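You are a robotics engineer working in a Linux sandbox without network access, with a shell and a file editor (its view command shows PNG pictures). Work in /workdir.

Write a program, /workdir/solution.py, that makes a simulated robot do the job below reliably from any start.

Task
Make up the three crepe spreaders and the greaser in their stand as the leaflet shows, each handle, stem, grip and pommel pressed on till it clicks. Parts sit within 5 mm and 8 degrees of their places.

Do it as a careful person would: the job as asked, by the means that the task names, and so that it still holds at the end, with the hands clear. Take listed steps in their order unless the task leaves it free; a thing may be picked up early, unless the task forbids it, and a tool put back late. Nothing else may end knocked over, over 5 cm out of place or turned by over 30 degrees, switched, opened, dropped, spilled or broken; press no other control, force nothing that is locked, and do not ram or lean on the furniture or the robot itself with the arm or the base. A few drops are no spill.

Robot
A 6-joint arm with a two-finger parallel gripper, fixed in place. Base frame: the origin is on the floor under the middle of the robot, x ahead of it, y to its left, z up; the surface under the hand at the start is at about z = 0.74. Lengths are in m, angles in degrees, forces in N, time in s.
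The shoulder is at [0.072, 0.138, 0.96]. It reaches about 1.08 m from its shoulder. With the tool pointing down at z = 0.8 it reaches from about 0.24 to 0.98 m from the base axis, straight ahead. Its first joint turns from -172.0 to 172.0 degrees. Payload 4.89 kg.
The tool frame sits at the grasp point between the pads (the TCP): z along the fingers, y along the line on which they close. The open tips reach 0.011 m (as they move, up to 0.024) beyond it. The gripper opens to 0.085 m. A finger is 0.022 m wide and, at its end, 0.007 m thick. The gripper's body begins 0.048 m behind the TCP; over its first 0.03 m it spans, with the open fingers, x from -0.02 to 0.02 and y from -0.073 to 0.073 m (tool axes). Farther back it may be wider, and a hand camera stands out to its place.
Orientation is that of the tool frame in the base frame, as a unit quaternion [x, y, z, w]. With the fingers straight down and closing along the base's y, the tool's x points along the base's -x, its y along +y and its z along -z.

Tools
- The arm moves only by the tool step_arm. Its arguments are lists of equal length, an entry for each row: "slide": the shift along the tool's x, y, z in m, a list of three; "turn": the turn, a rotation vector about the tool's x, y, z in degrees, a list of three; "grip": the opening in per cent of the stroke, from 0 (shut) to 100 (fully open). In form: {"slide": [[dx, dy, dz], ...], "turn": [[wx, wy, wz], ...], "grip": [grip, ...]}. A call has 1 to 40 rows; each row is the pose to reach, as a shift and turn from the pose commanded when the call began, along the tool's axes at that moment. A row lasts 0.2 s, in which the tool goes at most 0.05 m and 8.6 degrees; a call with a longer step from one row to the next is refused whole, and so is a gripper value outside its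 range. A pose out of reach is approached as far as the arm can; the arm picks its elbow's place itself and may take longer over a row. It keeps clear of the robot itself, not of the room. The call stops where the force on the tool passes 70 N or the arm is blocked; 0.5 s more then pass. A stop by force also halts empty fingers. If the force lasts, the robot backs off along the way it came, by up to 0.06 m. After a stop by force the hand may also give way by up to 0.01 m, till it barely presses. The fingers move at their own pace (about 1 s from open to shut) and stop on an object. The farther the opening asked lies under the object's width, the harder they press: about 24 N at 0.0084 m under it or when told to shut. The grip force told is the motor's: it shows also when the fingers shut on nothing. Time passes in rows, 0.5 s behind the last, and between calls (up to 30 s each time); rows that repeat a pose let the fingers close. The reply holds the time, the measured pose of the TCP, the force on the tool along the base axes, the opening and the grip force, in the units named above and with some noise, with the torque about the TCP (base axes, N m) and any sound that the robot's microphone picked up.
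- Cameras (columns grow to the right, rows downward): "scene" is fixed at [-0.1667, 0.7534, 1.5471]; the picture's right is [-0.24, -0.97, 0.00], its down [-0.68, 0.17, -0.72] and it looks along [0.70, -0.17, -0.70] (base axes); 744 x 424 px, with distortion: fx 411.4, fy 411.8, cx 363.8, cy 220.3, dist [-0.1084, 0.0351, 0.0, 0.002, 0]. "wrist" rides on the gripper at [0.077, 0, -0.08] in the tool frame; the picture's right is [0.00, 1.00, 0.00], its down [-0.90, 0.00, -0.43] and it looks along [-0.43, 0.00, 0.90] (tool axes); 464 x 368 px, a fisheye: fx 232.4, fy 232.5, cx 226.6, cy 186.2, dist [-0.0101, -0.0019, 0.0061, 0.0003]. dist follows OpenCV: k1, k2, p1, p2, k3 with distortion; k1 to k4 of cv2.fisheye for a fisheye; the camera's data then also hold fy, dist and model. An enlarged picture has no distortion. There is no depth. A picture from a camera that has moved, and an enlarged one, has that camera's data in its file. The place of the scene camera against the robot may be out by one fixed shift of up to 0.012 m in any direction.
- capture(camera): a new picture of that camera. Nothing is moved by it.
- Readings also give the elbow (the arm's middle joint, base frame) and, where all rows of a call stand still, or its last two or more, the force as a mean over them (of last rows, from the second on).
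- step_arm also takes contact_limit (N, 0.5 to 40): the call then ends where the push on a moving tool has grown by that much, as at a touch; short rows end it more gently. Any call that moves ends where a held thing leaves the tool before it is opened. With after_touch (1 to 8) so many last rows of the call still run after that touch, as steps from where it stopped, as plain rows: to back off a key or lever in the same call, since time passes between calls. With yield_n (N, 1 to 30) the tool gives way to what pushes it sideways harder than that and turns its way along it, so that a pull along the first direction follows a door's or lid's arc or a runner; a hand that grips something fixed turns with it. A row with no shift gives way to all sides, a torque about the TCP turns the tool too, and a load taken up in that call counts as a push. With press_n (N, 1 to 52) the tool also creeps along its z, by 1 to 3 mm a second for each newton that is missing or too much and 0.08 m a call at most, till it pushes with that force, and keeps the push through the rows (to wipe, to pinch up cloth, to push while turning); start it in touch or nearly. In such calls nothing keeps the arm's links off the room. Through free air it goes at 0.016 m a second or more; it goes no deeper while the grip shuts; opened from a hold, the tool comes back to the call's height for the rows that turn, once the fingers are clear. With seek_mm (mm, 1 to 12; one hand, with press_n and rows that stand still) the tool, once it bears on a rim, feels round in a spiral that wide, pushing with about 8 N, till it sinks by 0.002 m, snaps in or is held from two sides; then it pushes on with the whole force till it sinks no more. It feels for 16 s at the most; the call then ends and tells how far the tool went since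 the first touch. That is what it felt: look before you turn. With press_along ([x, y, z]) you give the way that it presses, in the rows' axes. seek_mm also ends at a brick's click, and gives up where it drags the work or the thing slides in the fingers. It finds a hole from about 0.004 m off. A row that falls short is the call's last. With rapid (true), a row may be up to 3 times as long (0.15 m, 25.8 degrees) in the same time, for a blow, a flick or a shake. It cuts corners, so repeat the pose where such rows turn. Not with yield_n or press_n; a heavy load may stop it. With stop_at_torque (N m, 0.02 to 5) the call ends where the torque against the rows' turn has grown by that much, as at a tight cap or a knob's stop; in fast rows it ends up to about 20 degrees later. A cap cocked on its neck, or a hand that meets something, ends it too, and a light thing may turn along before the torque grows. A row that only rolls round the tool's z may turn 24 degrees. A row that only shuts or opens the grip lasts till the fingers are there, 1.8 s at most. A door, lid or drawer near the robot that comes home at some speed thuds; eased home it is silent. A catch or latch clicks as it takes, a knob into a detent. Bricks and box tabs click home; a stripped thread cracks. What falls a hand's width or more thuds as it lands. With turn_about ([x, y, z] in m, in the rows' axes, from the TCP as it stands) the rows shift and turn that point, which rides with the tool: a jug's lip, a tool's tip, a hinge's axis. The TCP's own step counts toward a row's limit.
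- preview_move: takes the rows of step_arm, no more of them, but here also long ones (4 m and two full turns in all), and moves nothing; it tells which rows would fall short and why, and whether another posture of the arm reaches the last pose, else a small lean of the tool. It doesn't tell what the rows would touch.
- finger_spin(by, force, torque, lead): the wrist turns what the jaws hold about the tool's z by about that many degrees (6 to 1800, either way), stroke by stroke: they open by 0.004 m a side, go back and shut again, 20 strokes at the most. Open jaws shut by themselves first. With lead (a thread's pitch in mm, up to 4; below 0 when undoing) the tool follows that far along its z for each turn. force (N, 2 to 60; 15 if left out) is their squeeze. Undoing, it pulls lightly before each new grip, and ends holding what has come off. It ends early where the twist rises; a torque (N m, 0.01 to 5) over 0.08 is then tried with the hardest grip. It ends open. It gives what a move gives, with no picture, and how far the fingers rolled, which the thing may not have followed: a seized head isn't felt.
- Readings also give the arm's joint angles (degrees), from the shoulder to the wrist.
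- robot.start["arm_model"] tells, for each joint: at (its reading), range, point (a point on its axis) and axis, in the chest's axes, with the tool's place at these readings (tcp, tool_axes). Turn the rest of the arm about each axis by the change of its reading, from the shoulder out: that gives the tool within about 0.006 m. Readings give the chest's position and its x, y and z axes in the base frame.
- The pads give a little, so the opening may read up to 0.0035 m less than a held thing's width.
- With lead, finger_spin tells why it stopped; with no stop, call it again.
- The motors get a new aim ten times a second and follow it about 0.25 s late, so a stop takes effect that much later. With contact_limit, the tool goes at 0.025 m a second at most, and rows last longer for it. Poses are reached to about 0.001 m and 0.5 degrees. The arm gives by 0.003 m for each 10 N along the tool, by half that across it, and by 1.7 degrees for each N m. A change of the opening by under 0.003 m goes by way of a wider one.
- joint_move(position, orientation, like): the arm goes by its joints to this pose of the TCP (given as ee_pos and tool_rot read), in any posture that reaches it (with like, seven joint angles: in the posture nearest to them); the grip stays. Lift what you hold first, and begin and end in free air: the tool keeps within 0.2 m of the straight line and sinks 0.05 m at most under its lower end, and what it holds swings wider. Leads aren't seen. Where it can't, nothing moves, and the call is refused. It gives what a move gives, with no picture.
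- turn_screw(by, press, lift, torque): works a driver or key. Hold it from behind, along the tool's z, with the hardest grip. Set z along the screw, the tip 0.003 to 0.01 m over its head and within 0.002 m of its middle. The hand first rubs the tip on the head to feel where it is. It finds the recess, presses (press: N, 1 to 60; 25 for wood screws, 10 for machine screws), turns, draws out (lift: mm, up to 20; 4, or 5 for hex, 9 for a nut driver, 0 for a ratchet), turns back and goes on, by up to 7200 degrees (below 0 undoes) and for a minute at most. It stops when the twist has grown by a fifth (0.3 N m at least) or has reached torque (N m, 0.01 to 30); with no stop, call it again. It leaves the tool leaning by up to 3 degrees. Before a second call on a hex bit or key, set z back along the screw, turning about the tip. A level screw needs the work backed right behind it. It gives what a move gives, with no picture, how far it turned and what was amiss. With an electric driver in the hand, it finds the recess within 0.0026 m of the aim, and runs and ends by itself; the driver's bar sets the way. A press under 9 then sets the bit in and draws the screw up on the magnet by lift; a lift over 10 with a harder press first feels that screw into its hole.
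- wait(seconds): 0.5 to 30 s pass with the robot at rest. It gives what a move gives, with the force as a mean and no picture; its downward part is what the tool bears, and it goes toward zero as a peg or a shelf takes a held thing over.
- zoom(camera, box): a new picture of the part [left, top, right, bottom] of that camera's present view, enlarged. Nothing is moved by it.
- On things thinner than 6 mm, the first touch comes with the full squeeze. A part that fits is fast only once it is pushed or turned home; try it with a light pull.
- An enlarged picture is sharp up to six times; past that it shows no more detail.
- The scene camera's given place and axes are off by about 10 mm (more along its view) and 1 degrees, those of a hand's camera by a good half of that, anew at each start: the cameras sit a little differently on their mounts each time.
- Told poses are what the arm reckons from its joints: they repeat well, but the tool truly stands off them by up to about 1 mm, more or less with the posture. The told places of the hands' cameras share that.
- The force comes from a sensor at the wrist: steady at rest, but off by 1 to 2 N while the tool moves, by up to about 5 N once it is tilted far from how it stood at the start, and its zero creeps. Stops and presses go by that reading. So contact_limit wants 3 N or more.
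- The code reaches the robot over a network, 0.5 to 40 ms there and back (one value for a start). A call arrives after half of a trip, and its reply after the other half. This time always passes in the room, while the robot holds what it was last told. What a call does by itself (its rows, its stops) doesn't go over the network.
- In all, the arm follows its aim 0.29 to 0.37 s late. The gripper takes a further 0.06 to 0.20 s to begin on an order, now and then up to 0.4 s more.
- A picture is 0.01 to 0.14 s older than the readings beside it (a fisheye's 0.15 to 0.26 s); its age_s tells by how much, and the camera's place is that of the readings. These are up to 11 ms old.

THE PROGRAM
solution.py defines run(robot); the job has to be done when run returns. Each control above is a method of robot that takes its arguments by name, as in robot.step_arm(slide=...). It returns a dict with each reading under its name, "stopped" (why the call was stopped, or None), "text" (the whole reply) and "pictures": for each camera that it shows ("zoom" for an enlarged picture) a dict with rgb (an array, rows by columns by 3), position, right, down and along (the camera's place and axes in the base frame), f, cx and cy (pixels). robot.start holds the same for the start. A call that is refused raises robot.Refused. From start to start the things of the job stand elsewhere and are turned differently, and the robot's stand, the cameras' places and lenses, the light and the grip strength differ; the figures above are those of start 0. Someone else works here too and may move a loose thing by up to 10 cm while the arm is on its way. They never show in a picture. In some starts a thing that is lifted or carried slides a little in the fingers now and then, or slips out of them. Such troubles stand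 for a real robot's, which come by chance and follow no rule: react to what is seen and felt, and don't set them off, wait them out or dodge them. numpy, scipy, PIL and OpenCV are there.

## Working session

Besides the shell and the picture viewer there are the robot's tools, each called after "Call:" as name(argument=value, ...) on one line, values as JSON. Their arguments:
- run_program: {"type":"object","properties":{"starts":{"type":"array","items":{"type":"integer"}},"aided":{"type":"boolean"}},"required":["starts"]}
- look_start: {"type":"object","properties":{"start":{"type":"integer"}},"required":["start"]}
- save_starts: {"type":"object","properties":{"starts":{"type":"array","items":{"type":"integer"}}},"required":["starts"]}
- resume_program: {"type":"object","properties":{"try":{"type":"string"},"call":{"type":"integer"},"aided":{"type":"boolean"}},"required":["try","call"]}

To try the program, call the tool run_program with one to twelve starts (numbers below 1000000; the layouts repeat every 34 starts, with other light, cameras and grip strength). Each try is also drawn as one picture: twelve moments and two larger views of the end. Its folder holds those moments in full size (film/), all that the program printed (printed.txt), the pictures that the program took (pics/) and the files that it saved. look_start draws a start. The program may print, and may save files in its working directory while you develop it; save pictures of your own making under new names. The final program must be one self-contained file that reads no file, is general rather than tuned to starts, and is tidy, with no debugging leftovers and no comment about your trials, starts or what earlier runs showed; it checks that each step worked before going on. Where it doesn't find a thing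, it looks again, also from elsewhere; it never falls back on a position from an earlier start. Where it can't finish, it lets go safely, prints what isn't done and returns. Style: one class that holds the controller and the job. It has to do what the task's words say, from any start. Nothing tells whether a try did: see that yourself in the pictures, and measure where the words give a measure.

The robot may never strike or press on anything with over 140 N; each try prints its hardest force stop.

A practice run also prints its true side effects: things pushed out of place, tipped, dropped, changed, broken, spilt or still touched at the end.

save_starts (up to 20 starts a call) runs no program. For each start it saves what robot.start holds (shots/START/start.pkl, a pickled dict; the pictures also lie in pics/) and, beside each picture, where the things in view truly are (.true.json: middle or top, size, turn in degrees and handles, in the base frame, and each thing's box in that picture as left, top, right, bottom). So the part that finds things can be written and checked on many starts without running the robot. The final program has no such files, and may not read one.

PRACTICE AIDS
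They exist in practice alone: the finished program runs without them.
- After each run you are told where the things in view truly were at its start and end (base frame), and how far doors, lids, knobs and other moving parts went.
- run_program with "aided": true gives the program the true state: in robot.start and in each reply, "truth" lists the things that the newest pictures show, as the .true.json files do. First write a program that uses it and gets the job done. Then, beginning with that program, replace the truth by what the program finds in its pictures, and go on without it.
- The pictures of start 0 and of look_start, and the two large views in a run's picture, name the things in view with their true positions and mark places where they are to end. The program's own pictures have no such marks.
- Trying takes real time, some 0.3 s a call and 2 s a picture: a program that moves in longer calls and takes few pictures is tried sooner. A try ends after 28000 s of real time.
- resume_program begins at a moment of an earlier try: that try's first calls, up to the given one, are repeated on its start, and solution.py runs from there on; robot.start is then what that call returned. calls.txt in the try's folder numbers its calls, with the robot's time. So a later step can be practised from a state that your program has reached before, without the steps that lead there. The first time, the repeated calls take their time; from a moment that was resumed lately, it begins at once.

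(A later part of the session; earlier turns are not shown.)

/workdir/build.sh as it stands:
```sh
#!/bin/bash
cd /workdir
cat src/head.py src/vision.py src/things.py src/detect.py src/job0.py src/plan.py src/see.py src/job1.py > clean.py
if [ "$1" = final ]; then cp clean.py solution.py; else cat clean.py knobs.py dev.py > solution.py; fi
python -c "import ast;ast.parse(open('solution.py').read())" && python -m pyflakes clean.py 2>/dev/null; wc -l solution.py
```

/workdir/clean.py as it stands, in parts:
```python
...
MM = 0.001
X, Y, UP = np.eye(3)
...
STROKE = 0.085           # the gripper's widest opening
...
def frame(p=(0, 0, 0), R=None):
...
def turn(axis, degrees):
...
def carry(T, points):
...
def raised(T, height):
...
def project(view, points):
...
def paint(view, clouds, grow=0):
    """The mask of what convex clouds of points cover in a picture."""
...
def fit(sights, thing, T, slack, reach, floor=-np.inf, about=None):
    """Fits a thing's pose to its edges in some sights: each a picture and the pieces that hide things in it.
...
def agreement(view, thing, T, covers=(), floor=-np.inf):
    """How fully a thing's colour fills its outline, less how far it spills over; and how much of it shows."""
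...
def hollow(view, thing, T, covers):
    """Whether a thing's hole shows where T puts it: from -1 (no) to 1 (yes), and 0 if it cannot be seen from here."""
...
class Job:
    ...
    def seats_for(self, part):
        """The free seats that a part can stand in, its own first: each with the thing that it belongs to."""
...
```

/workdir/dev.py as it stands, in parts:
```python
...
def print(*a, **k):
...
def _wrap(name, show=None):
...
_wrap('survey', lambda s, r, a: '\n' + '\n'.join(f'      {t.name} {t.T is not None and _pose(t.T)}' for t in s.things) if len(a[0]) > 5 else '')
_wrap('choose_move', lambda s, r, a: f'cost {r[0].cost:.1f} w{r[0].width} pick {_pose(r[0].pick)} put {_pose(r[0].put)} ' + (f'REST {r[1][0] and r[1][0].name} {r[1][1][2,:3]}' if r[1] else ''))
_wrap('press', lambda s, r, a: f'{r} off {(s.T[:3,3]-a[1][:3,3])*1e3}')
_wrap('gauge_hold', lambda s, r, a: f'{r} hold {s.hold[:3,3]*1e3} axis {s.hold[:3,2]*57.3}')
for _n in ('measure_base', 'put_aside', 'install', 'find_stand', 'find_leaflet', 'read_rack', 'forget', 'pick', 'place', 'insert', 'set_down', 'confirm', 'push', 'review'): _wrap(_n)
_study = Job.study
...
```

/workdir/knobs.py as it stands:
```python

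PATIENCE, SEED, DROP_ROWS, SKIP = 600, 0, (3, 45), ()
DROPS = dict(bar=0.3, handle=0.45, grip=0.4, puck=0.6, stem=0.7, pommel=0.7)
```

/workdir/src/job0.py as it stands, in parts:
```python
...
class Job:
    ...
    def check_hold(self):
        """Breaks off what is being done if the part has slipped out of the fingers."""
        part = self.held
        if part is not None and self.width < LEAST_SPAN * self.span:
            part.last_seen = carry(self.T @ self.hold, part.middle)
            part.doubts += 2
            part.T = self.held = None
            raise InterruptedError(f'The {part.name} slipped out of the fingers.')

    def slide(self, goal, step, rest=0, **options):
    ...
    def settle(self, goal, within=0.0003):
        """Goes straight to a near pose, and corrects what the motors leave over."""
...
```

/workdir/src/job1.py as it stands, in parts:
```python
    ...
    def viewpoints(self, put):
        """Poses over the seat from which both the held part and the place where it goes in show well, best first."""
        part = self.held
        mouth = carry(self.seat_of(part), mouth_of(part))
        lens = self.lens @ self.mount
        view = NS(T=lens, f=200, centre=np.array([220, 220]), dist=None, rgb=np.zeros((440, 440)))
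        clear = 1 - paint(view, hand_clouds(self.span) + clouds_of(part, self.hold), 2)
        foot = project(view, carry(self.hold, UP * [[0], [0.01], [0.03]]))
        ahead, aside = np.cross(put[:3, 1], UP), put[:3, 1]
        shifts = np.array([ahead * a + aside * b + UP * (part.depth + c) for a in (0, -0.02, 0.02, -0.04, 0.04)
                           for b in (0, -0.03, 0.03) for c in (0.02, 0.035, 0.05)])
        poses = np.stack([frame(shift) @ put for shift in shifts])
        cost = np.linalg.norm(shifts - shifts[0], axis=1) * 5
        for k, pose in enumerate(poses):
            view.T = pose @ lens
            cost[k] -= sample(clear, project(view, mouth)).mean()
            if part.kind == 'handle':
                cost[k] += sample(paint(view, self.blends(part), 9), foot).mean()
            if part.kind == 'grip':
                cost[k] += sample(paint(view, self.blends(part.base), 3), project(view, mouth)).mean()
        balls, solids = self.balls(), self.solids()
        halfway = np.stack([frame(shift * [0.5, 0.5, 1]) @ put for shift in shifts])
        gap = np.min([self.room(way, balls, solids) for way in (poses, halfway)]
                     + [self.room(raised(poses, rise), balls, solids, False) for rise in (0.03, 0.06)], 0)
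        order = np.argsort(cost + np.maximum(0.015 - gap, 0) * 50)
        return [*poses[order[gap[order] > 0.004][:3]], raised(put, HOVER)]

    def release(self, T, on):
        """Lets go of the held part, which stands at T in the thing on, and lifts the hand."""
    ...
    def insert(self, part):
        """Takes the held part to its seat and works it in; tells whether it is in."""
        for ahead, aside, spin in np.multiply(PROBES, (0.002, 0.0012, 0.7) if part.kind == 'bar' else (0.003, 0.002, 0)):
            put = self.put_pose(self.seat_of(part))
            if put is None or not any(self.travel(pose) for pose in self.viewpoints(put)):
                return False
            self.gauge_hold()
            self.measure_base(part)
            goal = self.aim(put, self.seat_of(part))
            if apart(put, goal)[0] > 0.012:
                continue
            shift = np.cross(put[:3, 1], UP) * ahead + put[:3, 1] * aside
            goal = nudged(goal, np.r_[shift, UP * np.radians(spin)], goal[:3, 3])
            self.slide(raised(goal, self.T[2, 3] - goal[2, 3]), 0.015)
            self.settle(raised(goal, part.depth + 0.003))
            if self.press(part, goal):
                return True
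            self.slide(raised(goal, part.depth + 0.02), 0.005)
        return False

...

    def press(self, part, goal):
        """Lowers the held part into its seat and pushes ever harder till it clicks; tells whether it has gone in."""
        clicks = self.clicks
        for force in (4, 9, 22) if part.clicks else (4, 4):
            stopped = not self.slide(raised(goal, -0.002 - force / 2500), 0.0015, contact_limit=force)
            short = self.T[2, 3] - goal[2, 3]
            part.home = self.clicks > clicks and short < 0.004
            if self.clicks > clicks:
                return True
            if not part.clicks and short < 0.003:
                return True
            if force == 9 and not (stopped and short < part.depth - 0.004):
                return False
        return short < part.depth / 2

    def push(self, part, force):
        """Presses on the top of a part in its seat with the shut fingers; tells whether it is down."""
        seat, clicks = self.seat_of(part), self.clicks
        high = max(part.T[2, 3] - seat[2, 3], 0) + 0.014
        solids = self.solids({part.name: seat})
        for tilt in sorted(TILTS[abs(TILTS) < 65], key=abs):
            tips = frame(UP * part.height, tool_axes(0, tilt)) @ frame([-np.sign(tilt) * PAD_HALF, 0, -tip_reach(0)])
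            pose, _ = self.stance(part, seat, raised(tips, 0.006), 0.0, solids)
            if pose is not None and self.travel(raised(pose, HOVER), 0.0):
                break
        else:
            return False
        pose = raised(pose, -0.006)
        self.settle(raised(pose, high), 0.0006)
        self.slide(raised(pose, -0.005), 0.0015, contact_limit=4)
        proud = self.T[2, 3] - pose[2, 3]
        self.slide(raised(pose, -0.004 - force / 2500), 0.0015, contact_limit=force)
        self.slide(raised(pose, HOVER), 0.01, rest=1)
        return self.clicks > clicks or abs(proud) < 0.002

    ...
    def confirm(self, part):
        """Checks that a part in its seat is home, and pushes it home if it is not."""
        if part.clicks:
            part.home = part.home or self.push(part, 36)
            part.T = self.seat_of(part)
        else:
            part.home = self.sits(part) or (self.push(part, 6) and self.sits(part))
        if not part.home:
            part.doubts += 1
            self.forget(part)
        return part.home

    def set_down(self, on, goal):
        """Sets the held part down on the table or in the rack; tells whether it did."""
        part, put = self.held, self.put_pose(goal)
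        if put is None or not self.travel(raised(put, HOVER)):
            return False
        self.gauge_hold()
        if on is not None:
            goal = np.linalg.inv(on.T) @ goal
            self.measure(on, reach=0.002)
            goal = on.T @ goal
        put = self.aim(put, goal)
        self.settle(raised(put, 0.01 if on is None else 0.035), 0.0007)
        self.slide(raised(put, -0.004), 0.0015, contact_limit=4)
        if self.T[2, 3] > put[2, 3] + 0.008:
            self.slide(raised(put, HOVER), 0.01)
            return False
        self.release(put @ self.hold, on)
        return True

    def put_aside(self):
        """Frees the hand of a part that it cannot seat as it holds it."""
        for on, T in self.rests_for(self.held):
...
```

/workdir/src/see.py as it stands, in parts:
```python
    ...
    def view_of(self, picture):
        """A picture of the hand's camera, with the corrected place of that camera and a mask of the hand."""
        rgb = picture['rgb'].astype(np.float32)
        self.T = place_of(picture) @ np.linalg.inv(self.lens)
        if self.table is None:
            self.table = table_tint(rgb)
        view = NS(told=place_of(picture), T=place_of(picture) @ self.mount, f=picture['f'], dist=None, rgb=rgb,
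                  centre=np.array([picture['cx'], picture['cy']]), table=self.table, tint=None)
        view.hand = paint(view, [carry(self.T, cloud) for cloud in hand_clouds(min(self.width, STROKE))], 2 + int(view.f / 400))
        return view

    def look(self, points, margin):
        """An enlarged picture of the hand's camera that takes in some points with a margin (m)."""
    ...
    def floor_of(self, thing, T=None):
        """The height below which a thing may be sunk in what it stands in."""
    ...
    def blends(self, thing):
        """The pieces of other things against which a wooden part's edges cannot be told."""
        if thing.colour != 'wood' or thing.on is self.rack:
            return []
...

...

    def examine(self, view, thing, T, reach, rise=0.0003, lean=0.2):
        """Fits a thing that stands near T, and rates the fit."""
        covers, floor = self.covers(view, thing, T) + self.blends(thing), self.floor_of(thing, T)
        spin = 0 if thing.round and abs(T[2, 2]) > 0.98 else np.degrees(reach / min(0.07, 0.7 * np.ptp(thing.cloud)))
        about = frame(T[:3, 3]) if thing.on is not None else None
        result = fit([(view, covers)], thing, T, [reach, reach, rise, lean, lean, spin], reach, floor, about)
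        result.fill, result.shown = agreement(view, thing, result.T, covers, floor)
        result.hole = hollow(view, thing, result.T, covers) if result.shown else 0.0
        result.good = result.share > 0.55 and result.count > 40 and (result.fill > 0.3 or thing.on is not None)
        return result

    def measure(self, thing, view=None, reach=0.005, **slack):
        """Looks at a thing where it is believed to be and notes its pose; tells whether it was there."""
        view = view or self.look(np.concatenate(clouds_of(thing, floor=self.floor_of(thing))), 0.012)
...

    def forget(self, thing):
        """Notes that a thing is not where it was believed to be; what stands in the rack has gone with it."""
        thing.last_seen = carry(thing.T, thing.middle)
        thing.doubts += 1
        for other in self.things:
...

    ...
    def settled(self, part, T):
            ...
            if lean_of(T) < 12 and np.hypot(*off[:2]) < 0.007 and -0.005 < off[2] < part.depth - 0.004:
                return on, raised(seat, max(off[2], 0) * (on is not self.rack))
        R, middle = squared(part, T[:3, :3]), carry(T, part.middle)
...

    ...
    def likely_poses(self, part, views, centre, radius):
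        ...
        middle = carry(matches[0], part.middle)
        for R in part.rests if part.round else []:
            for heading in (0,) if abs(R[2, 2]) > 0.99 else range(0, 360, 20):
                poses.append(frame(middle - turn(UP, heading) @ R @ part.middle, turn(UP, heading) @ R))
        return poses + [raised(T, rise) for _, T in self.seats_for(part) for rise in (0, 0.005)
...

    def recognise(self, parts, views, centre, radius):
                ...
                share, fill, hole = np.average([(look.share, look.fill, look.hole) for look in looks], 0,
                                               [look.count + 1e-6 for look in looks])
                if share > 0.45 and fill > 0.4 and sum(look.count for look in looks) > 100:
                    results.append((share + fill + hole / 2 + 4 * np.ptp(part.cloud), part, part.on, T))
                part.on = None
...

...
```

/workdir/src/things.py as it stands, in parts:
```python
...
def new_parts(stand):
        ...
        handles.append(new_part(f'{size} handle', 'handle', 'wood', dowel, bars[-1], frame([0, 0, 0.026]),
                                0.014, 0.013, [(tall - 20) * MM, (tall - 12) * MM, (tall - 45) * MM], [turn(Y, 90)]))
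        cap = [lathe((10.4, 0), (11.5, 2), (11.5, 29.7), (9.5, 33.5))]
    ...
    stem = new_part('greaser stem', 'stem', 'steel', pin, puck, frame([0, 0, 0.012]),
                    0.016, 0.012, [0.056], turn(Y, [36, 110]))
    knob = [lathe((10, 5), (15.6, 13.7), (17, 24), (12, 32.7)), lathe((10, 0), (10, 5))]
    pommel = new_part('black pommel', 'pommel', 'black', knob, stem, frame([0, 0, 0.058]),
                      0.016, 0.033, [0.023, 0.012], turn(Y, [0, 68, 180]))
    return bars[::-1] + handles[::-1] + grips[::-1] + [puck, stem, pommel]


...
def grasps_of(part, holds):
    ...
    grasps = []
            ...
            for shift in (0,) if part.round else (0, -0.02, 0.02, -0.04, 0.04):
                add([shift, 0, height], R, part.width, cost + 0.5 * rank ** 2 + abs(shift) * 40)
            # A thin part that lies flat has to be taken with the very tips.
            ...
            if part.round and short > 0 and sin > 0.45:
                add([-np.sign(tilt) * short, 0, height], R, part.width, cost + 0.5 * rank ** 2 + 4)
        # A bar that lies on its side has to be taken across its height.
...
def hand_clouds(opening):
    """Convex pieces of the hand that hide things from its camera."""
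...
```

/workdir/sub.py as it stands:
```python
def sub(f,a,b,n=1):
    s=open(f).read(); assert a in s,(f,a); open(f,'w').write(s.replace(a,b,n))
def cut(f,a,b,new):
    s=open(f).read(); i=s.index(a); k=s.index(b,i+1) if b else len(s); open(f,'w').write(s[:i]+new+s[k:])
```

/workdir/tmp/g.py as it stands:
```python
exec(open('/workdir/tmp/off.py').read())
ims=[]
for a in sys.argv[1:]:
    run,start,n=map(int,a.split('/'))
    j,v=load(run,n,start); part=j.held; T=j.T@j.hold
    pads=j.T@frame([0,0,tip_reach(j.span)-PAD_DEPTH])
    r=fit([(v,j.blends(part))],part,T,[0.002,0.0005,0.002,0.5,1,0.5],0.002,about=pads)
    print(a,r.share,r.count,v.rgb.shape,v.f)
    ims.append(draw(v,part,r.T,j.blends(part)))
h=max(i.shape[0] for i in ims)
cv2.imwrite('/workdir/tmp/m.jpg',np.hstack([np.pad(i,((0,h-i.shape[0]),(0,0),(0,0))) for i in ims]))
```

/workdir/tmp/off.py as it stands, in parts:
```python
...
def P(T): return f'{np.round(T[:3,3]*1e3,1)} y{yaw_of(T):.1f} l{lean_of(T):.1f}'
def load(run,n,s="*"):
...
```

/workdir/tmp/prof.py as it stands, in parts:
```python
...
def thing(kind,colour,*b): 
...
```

View /workdir/tmp/m.jpg

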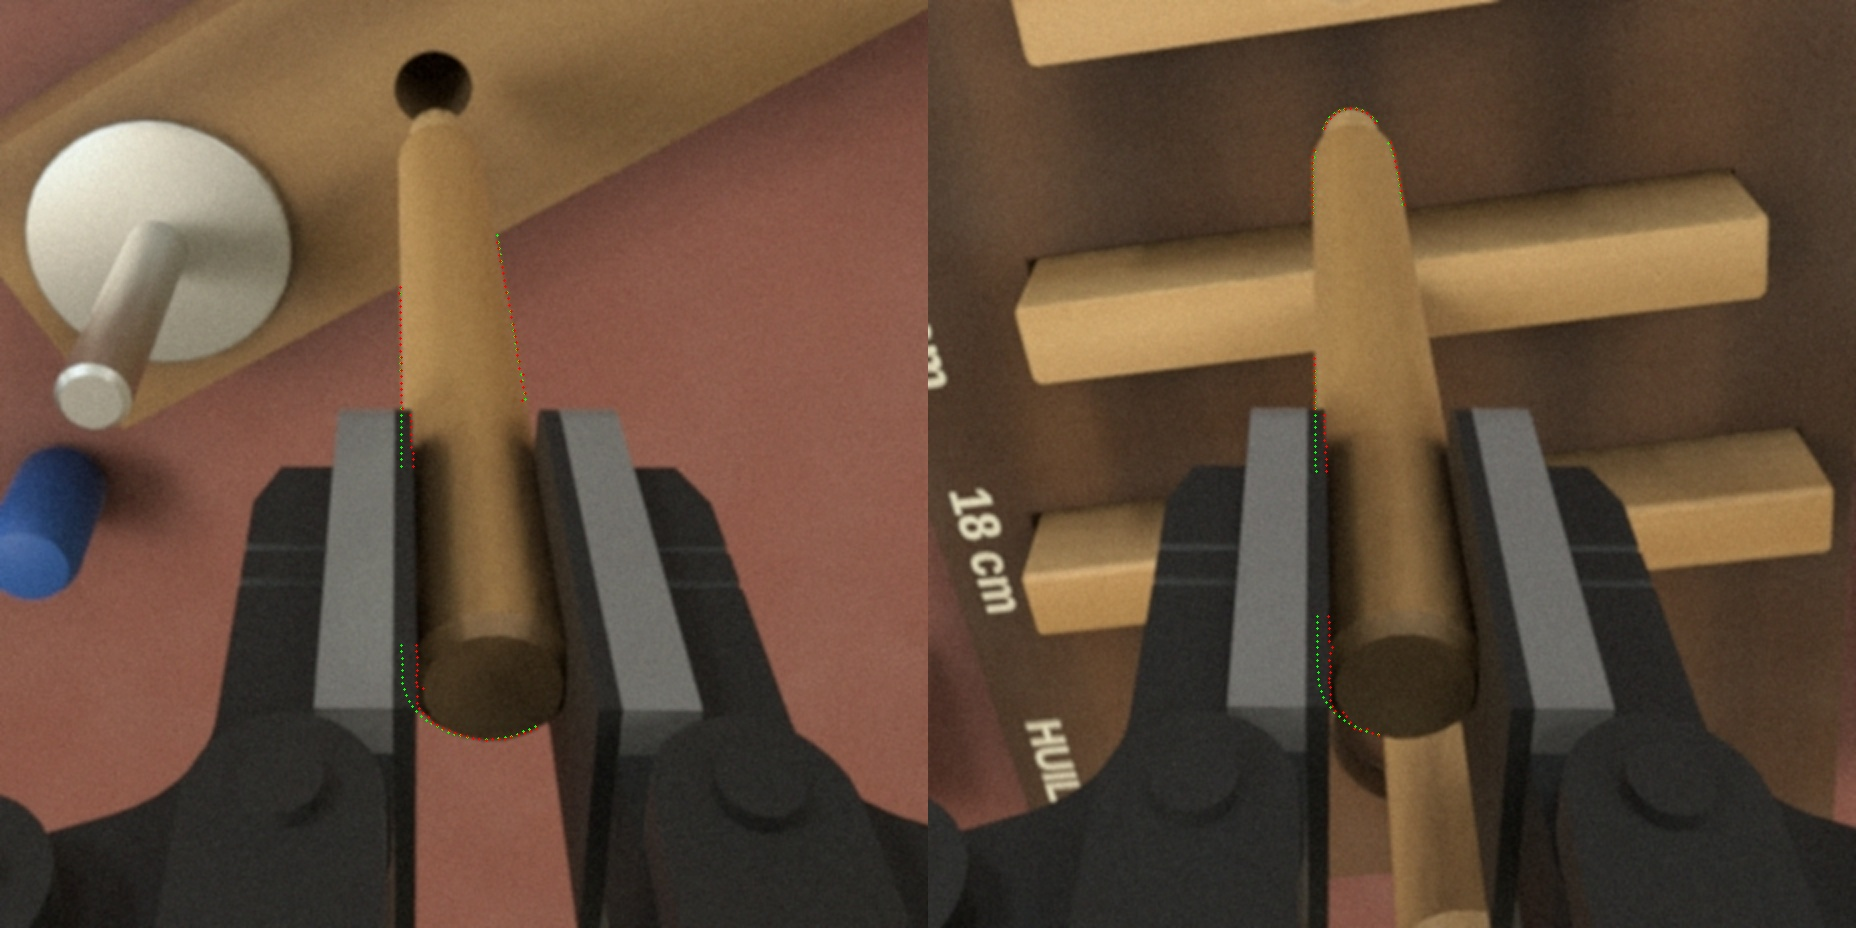

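```bash
cd /workdir && ./lg.sh 15 50 755 780 | cut -c1-150 | tail -8; python - <<'E'
exec(open('sub.py').read())
# hand mask
sub('src/see.py','''        view.hand = paint(view, [carry(self.T, cloud) for cloud in hand_clouds(min(self.width, STROKE))], 2 + int(view.f / 400))
''','''        hand = [cloud for play in (-0.003, 0.002) for cloud in hand_clouds(np.clip(self.width + play, 0, STROKE))]
        view.hand = paint(view, [carry(self.T, cloud) for cloud in hand], 2)
''')
# viewpoints
sub('src/job1.py','''        foot = project(view, carry(self.hold, UP * [[0], [0.01], [0.03]]))''','''        ends = project(view, carry(self.hold, UP * [[0], [0.01], [0.03], [part.height + 0.005]]))''')
sub('src/job1.py','paint(view, self.blends(part), 9), foot)','paint(view, self.blends(part), 9), ends)')
sub('src/job1.py','self.settle(raised(goal, part.depth + 0.003))','self.settle(raised(goal, part.depth + 0.009))')
cut('src/job1.py','    def press(self','    def push(self','''    def press(self, part, goal):
        """Lowers the held part into its seat and pushes ever harder till it clicks; tells whether it has gone in."""
        clicks = self.clicks
        for force in (4, 9, 22) if part.clicks else (4, 4):
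            stopped = not self.slide(raised(goal, -0.002 - force / 2500), 0.0015, contact_limit=force)
            short = self.T[2, 3] - goal[2, 3]
            part.home = self.clicks > clicks and short < 0.004
            if self.clicks > clicks or (not part.clicks and short < 0.003):
                return True
            if force == 9 and not (stopped and short < part.depth - 0.004):
                break
        return self.sticks(part) if part.clicks else short < part.depth / 2

    def sticks(self, part):
        """Lifts the held part a little to see whether its base comes along; if so, sets both down again."""
        root, start = part.base, self.T
        while root.base is not self.stand:
            root = root.base
        self.slide(raised(start, 0.009), 0.003, rest=1)
        view = self.look(carry(root.T, root.cloud), 0.02)
        still, lifted = (self.examine(view, root, raised(root.T, rise), 0.001, rise=0.001) for rise in (0, 0.007))
        if lifted.share < still.share + 0.15:
            return False
        self.slide(raised(start, -0.004), 0.0015, contact_limit=9)
        return True

''')
sub('src/job1.py','high = max(part.T[2, 3] - seat[2, 3], 0) + 0.014','high = max(part.T[2, 3] - seat[2, 3], 0.006) + 0.012')
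sub('src/job1.py','''        self.release(put @ self.hold, on)
        return True''','''        self.release(put @ self.hold, on)
        if on is None:
            # It may tip or roll as it is let go.
            self.forget(part, 2)
        return True''')
sub('src/job1.py','''            part.doubts += 1
            self.forget(part)''','''            self.forget(part, 2)''')
sub('src/see.py','''    def forget(self, thing):
        """Notes that a thing is not where it was believed to be; what stands in the rack has gone with it."""
        thing.last_seen = carry(thing.T, thing.middle)
        thing.doubts += 1''','''    def forget(self, thing, doubts=1):
        """Notes that a thing is not where it was believed to be; from two doubts on, it may also have fallen over."""
        thing.last_seen = carry(thing.T, thing.middle)
        thing.doubts += doubts''')
sub('src/job0.py','''            part.last_seen = carry(self.T @ self.hold, part.middle)
            part.doubts += 2
            part.T = self.held = None
''','''            part.T, self.held = self.T @ self.hold, None
            self.forget(part, 2)
''')
# seats
sub('src/see.py','''                return on, raised(seat, max(off[2], 0) * (on is not self.rack))''','''                return on, raised(T, -min(off[2], 0) if on is part.base else -off[2])''')
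sub('src/see.py','''        result.hole = hollow(view, thing, result.T, covers) if result.shown else 0.0
''','''        result.hole = hollow(view, thing, result.T, covers) if result.shown else 0.0
        if result.shown and thing.on is not None and thing.on.hole:
            result.hole = -max(hollow(view, thing.on, thing.on.T, covers), 0)
''')
sub('src/see.py','''                if share > 0.45 and fill > 0.4 and sum(look.count for look in looks) > 100:
                    results.append((share + fill + hole / 2 + 4 * np.ptp(part.cloud), part, part.on, T))''','''                value = share + fill + hole / 2
                if share > 0.45 and fill > 0.4 and value > 1 and sum(look.count for look in looks) > 100:
                    results.append((value + 4 * np.ptp(part.cloud) + 0.15 * (part.on is not None), part, part.on, T))''')
sub('src/things.py','''[(tall - 20) * MM, (tall - 12) * MM, (tall - 45) * MM], [turn(Y, 90)]))''','''np.r_[tall - 20, tall - 12, tall - 45:8:-16] * MM, [turn(Y, 90)]))''')
sub('src/things.py','turn(Y, [0, 68, 180])','turn(Y, [0, 68, 95, 180])')
sub('src/things.py','0.016, 0.012, [0.056], turn','0.016, 0.012, [0.056, 0.066, 0.044], turn')
sub('src/things.py','cost + 0.5 * rank ** 2 + abs(shift) * 40)','cost + min(0.5 * rank ** 2, rank + 1) + abs(shift) * 40)')
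sub('src/things.py','cost + 0.5 * rank ** 2 + 4)','cost + min(0.5 * rank ** 2, rank + 1) + 4)')
sub('dev.py',"_wrap('choose_move', lambda s, r, a: f'cost","_wrap('choose_move', lambda s, r, a: 'NO GRASP False' if r[0] is None else f'cost")
sub('dev.py',"'push', 'review')","'push', 'review', 'sticks')")
E
./build.sh; python tmp/g.py 15/47/68 15/47/69; python tmp/st.py 015_start50/v/study0 015_start44/v/study125; sed -n 1,60p tmp/replay.py
```

```text
[764s c423] pick short handle True
[764s c424] v130 fit short handle 1.00/57 [893.3 229.3 797.2] y-45.0 l0.8 d[-0.57 -0.16 0.23] a0.1 err[-0.86 0.35 -0.79]
[764s c424] gauge_hold True hold [ 0.55 -0.19 121.56] axis [ -0.04 0.25 -57.3 ]
[769s c426] TRUTH SLID short handle [ 496.08 -336.54 859.77]
[769s c426] [686. 169.4 934.9] y-173.5 l179.6 F [-0.2, 0.0, -0.5] w 0.0 DEV DROP thud, thud
[769s c426] SAY The short handle slipped out of the fingers.
[778s c427] TRUTH LET GO short handle [ 233. -215. 7.] [ 13. 13. 124.]
1830 solution.py
15/47/68 0.9814814814814815 54 (464, 464, 3) 607.7
15/47/69 1.0 47 (464, 464, 3) 605.9
15 44 125 6 greaser stem near 0.15 none true tilt 110 8.0s
15 50 40 6 medium bar near 0.00 err [-0.36 -0.45  0.91] up [0.   0.01 1.  ] lean 0 on stand true tilt 0 2.7s
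15 50 55 4 long handle near 0.00 err [-0.83  0.17  0.97] up [ 0. -0. -1.] lean 180 on None true tilt 3 4.8s
15 50 95 6 long handle near 0.00 err [-0.75 -0.21 -1.1 ] up [ 0. -0. -1.] lean 180 on None true tilt 180 7.3s
import sys
exec(open('/workdir/tmp/off.py').read().replace("'/workdir/clean.py'",repr(sys.argv[1])))
import collections
cases=pickle.load(open('tmp/cases.pkl','rb'))
cases=[c for c in cases if not(c['s']==2 and c['name']=='black pommel' and c['n']>95) and not (c['share']<0.55 and c['state']=='held')]
if len(sys.argv)>2: cases=[c for c in cases if any(k in c['name'] for k in sys.argv[2:])]
g=collections.defaultdict(list); res=[]
for i,c in enumerate(cases):
    rng=np.random.default_rng(c['s']*1000+c['n'])
    j,v=load(c['run'],c['n'],c['s']); t=j.by[c['name']]
    truth=c['T'][:3,3]+np.array(j.by[c['name']].middle)*[0,0,1]-c['err']/1e3
    if c['state']=='held':
        j.look=lambda *a:v; out=[]
        f0=fit
        def fit(*a,**k): r=f0(*a,**k); out.append(r); return r
        j.gauge_hold(); fit=f0; r=max(out,key=lambda r:r.share); r.fill=0
    else:
        if c['state']=='table' and t.kind in('handle','stem'): t.on=j.rack; c['state']='rack0'
        if t.kind=='rack':
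            for p in j.parts:
                if p.on is t: p.T=None
        T=frame(np.r_[rng.normal(0,0.0007,2),0])@c['T']
        if t.on is None: r=j.examine(v,t,frame(np.r_[rng.normal(0,0.0015,2),0])@c['T'],0.005)
        elif t.on is j.rack: r=j.examine(v,t,T,0.002,lean=3)
        else: r=j.examine(v,t,T,0.002)
    err=np.linalg.norm((carry(r.T,t.middle)-truth)[:2])*1e3
    g[t.kind,c['state'].split()[-1]].append((r.share,r.fill,err)); res.append((c['run'],c['s'],c['n'],c['name'],c['state'],r.share,r.fill,err))
for k,v in sorted(g.items()):
    v=np.array(v); print(f'{k[0]:7}{k[1]:7}',len(v),'share',np.percentile(v[:,0],[0,5,50]),'fill',np.percentile(v[:,1],[0,5,50]),'err',np.percentile(v[:,2],[50,90,100]))
pickle.dump(res,open('tmp/res_'+sys.argv[1].split('/')[-1][:-3]+'.pkl','wb'))
```

```bash
cd /workdir && python tmp/st.py -v 015_start50/v/study055 | cut -c1-200 | grep -vE "\[ *0\. +0\.[0-3][0-9]* "; python - <<'E'
exec(open('/workdir/tmp/off.py').read())
j,v=load(15,55,50); print(P(j.rack.T), j.truth['drilled block']['centre'], [P(T) for _,T in j.seats_for(j.by['long handle'])])
E
python tmp/replay.py clean.py
```

```text
15 50 55 4 long handle near 0.00 err [-0.83  0.17  0.97] up [ 0. -0. -1.] lean 180 on None true tilt 3 5.0s
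      [851.17 267.17 835.97] [ 0. -0. -1.] None [0.69 0.95 0.  ] ['0.53/60/0.95', '0.00/7/0.94', '0.86/74/0.94', '0.73/15/0.98']
      [881.32 224.72 793.55] [ 0.82  0.   -0.58] None [0.22 0.39 0.  ] ['0.00/1/0.00', '0.00/0/0.00', '0.00/17/0.00', '0.42/19/0.76']
      [851.35 267.3  833.8 ] [ 0.04 -0.01  1.  ] rack [0.88 0.56 0.  ] ['0.73/91/0.64', '1.00/45/0.36', '1.00/96/0.72', '0.85/59/0.34']
      [883.16 226.34 792.82] [ 0.81 -0.    0.58] None [0.33 0.4  0.  ] ['0.00/5/0.00', '0.00/0/0.00', '0.00/17/0.00', '0.76/17/0.92']
      [851.9  266.38 835.5 ] [1. 0. 0.] None [0.03 0.1  0.  ] ['0.00/86/0.07', '0.00/81/0.10', '0.16/56/0.29', '0.00/84/0.00']
      [850.67 266.98 834.86] [ 0.95 -0.    0.3 ] None [0.16 0.22 0.  ] ['0.00/88/0.07', '0.07/95/0.12', '0.75/65/0.87', '0.00/96/0.00']
      [850.02 266.76 835.18] [0.98 0.   0.19] None [0.13 0.2  0.  ] ['0.00/88/0.06', '0.00/96/0.13', '0.75/60/0.85', '0.00/98/0.00']
      [849.33 266.59 836.04] [1. 0. 0.] None [0.02 0.04 0.  ] ['0.12/56/0.20', '0.00/94/-0.02', '0.00/57/0.04', '0.00/97/-0.00']
      [851.2  267.39 835.48] [0.99 0.   0.12] None [0.15 0.18 0.  ] ['0.75/56/0.90', '0.00/80/-0.01', '0.00/68/0.02', '0.00/77/0.00']
      [851.12 265.69 834.96] [ 1.  0. -0.] None [0.13 0.16 0.  ] ['0.73/49/0.88', '0.00/81/-0.01', '0.00/66/0.01', '0.00/81/0.00']
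      [850.01 266.17 835.33] [ 1. -0. -0.] None [0.02 0.07 0.  ] ['0.00/89/0.07', '0.00/77/0.05', '0.13/53/0.22', '0.00/82/-0.00']
      [849.97 266.76 835.4 ] [ 0.99  0.   -0.16] None [0.12 0.19 0.  ] ['0.00/84/0.06', '0.00/96/0.12', '0.72/54/0.85', '0.00/99/0.00']
      [849.6  266.45 836.02] [ 1.  0. -0.] None [0.05 0.1  0.  ] ['0.30/44/0.61', '0.00/91/-0.01', '0.00/59/0.03', '0.00/88/0.00']
      [851.3  267.06 835.77] [ 0.99  0.   -0.15] None [0.13 0.17 0.  ] ['0.71/51/0.88', '0.00/83/-0.01', '0.00/69/0.02', '0.00/71/0.00']
      [851.17 266.8  836.41] [0.99 0.   0.14] None [0.1  0.12 0.  ] ['0.68/37/0.84', '0.00/73/-0.01', '0.00/69/0.02', '0.00/81/0.00']
      [850.   266.36 835.57] [1. 0. 0.] None [0. 0. 0.] ['0.00/41/0.10', '0.00/12/-0.00', '0.00/95/-0.01', '0.00/13/-0.23']
      [853.97 268.15 833.79] [-0.04 -0.03  1.  ] rack [0.57 0.41 0.  ] ['0.25/93/0.35', '0.72/57/0.25', '0.92/100/0.68', '0.36/61/0.22']
      [854.3  268.04 833.78] [-0.04 -0.03  1.  ] rack [0.55 0.4  0.  ] ['0.18/93/0.30', '0.71/58/0.25', '0.92/100/0.68', '0.36/61/0.22']
[879.  245.8 738.9] y-44.9 l0.1 [0.877, 0.247, 0.758] ['[588.6 295.7 779. ] y-136.6 l0.0', '[856.6 268.1 746.9] y-44.9 l0.1']
bar    held    117 share [0.81 0.91 0.99] fill [0. 0. 0.] err [0.81 1.4  2.14]
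bar    stand   118 share [0.91 0.97 1.  ] fill [0.92 0.94 0.97] err [0.82 1.39 1.84]
bar    table   125 share [0.9  0.96 1.  ] fill [0.9  0.93 0.97] err [0.95 1.82 3.32]
grip   held    114 share [0.96 0.99 1.  ] fill [0. 0. 0.] err [1.16 1.89 2.85]
grip   table   121 share [0.74 0.86 1.  ] fill [0.82 0.86 0.95] err [0.85 1.7  3.41]
handle bar     57 share [0.97 0.99 1.  ] fill [0.85 0.93 0.97] err [1.   1.65 2.82]
handle held    113 share [0.96 0.99 1.  ] fill [0. 0. 0.] err [1.05 1.72 2.43]
handle rack    56 share [0.79 0.82 0.95] fill [0.35 0.39 0.49] err [0.75 1.34 1.89]
handle rack0   59 share [0.75 0.88 0.98] fill [0.57 0.58 0.65] err [1.15 2.48 3.88]
pommel held    35 share [0.86 0.91 0.99] fill [0. 0. 0.] err [0.73 1.28 1.81]
pommel table   53 share [0.65 0.71 0.92] fill [0.81 0.82 0.9 ] err [0.95 1.83 3.19]
puck   held    26 share [0.96 0.99 1.  ] fill [0. 0. 0.] err [0.75 1.38 1.82]
puck   stand   54 share [0.81 0.86 1.  ] fill [0.88 0.92 0.97] err [0.8  1.69 2.25]
puck   table   47 share [0.83 0.88 1.  ] fill [0.9  0.93 0.97] err [0.9  1.66 2.69]
rack   table   53 share [0.71 0.74 0.83] fill [0.77 0.77 0.8 ] err [1.11 1.92 2.97]
stem   held    36 share [0.68 0.77 0.9 ] fill [0. 0. 0.] err [1.56 2.21 2.55]
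stem   rack    18 share [0.95 0.96 0.97] fill [0.98 0.99 0.99] err [0.78 1.5  1.6 ]
stem   rack0   19 share [0.74 0.74 0.85] fill [0.94 0.94 0.96] err [1.15 2.45 3.04]
```

```bash
cd /workdir && python - <<'E'
exec(open('sub.py').read())
sub('src/see.py',"if thing.colour != 'wood' or thing.on is self.rack:","if thing.colour != 'wood':")
cut('src/see.py','    def examine(self','        result.good =','''    def examine(self, view, thing, T, reach, rise=0.0003, lean=0.2):
        """Fits a thing that stands near T, and rates the fit."""
        covers, floor = self.covers(view, thing, T), self.floor_of(thing, T)
        unclear = covers + self.blends(thing)
        spin = 0 if thing.round and abs(T[2, 2]) > 0.98 else np.degrees(reach / min(0.07, 0.7 * np.ptp(thing.cloud)))
        about = frame(T[:3, 3]) if thing.on is not None else None
        result = fit([(view, covers if thing.on is self.rack else unclear)], thing, T,
                     [reach, reach, rise, lean, lean, spin], reach, floor, about)
        result.fill, result.shown = agreement(view, thing, result.T, unclear, floor)
        result.hole = hollow(view, thing, result.T, unclear) if result.shown else 0.0
        if result.shown and thing.on is not None and thing.on.hole:
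            result.hole = -max(hollow(view, thing.on, thing.on.T, covers), 0)
''')
sub('src/see.py',"[look.count + 1e-6 for look in looks])","[look.count * (look.shown > 0) + 1e-6 for look in looks])")
sub('src/see.py','''        for R in part.rests if part.round else []:
            for heading in (0,) if abs(R[2, 2]) > 0.99 else range(0, 360, 20):
''','''        for R in part.rests if part.round and part.kind != 'handle' else []:
            for heading in (0,) if abs(R[2, 2]) > 0.99 else range(0, 360, 20):
''')
E
./build.sh; python tmp/st.py 015_ | awk '$0 !~ /near 0\.[1-9][0-9] none/'
```

```text
1832 solution.py
15 43 74 5 green grip near 0.02 err [ 0.11 -0.75 -0.29] up [ 1. -0.  0.] lean 90 on None true tilt 90 5.8s
15 44 35 6 long bar near 0.00 err [-0.01  1.3  -0.68] up [-0.   -0.02  1.  ] lean 1 on stand true tilt 0 4.3s
15 44 69 6 short handle near 0.06 err [-4.97 -1.32 -1.48] up [1. 0. 0.] lean 90 on None true tilt 90 3.5s
15 44 96 4 green grip near 0.00 err [ 0.12  2.1  -0.48] up [ 1. -0. -0.] lean 90 on None true tilt 90 5.7s
15 45 36 4 long bar near 0.04 err [-0.52  0.59 -1.28] up [-0. -0.  1.] lean 0 on None true tilt 0 2.5s
15 45 85 6 blue grip near 0.01 err [-0.19  0.45 -1.53] up [ 0.  0. -1.] lean 180 on None true tilt 180 7.4s
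15 45 95 4 blue grip near 0.05 err [-0.5  -1.1  -0.78] up [ 1.  0. -0.] lean 90 on None true tilt 90 4.6s
15 45 127 4 greaser stem near 0.05 err [ 0.    0.17 -0.8 ] up [ 0.57 -0.    0.82] lean 34 on None true tilt 35 7.0s
15 45 146 6 black pommel near 0.00 err [-0.15 -0.77 -0.82] up [0.93 0.   0.37] lean 68 on None true tilt 68 17.2s
15 46 37 5 medium bar near 0.02 err [-0.5  -0.79 -0.8 ] up [-0.  0.  1.] lean 0 on None true tilt 0 3.5s
15 46 68 4 short handle near 0.09 none true tilt 90 2.1s
15 46 75 6 short handle near 0.00 err [-0.59 -0.31 -1.3 ] up [ 1.  0. -0.] lean 90 on None true tilt 90 2.7s
15 46 83 5 short handle near 0.00 err [-0.43 -0.42 -1.3 ] up [ 1. -0. -0.] lean 90 on None true tilt 90 2.2s
15 47 36 6 medium bar near 0.02 err [0.27 2.09 0.14] up [-0. -0.  1.] lean 0 on None true tilt 0 3.7s
15 47 73 6 short handle near 0.07 err [-0.21  1.5   0.92] up [ 1. -0. -0.] lean 90 on None true tilt 90 3.1s
15 48 68 3 short handle near 0.00 err [-0.07 -0.28 -0.17] up [ 1. -0.  0.] lean 90 on None true tilt 90 2.1s
15 48 116 6 black pommel near 0.07 err [ 0.89 -0.63  0.68] up [ 0. -0. -1.] lean 180 on None true tilt 180 15.4s
15 49 47 4 short bar near 0.00 err [-0.59 -0.29  2.23] up [ 0.   -0.01  1.  ] lean 1 on stand true tilt 0 2.1s
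15 49 77 4 green grip near 0.00 err [ 0.18 -0.28  0.74] up [0.01 0.   1.  ] lean 0 on medium handle true tilt 0 1.7s
15 49 89 6 felt puck near 0.03 err [-0.32 -0.26  0.85] up [ 0. -0.  1.] lean 0 on None true tilt 0 7.0s
15 49 96 6 felt puck near 0.07 err [-0.   -0.1   0.85] up [ 0. -0.  1.] lean 0 on None true tilt 0 7.7s
15 49 112 4 greaser stem near 0.03 err [-3.44 -3.29  4.12] up [0.53 0.   0.85] lean 32 on None true tilt 35 6.7s
15 49 118 4 greaser stem near 0.00 err [-1.21 -1.21  2.5 ] up [ 0.55 -0.    0.83] lean 34 on None true tilt 35 6.7s
15 50 40 6 medium bar near 0.00 err [-0.36 -0.45  0.91] up [0.   0.01 1.  ] lean 0 on stand true tilt 0 2.7s
15 50 55 4 long handle near 0.00 err [-0.79  0.21 -1.19] up [-0.01  0.04  1.  ] lean 2 on rack true tilt 3 2.1s
15 50 95 6 long handle near 0.00 err [-0.75 -0.21 -1.1 ] up [ 0. -0. -1.] lean 180 on None true tilt 180 2.6s
15 50 108 6 long handle near 0.03 err [-0.94 -0.39 -1.6 ] up [ 1. -0.  0.] lean 90 on None true tilt 90 3.2s
```

```bash
cd /workdir && cat build.sh && cat src/knobs.py && wc -l src/*.py && ls runs | tail -12
```

```text
#!/bin/bash
cd /workdir
cat src/head.py src/vision.py src/things.py src/detect.py src/job0.py src/plan.py src/see.py src/job1.py > clean.py
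if [ "$1" = final ]; then cp clean.py solution.py; else cat clean.py knobs.py dev.py > solution.py; fi
python -c "import ast;ast.parse(open('solution.py').read())" && python -m pyflakes clean.py 2>/dev/null; wc -l solution.pycat: src/knobs.py: No such file or directory
```

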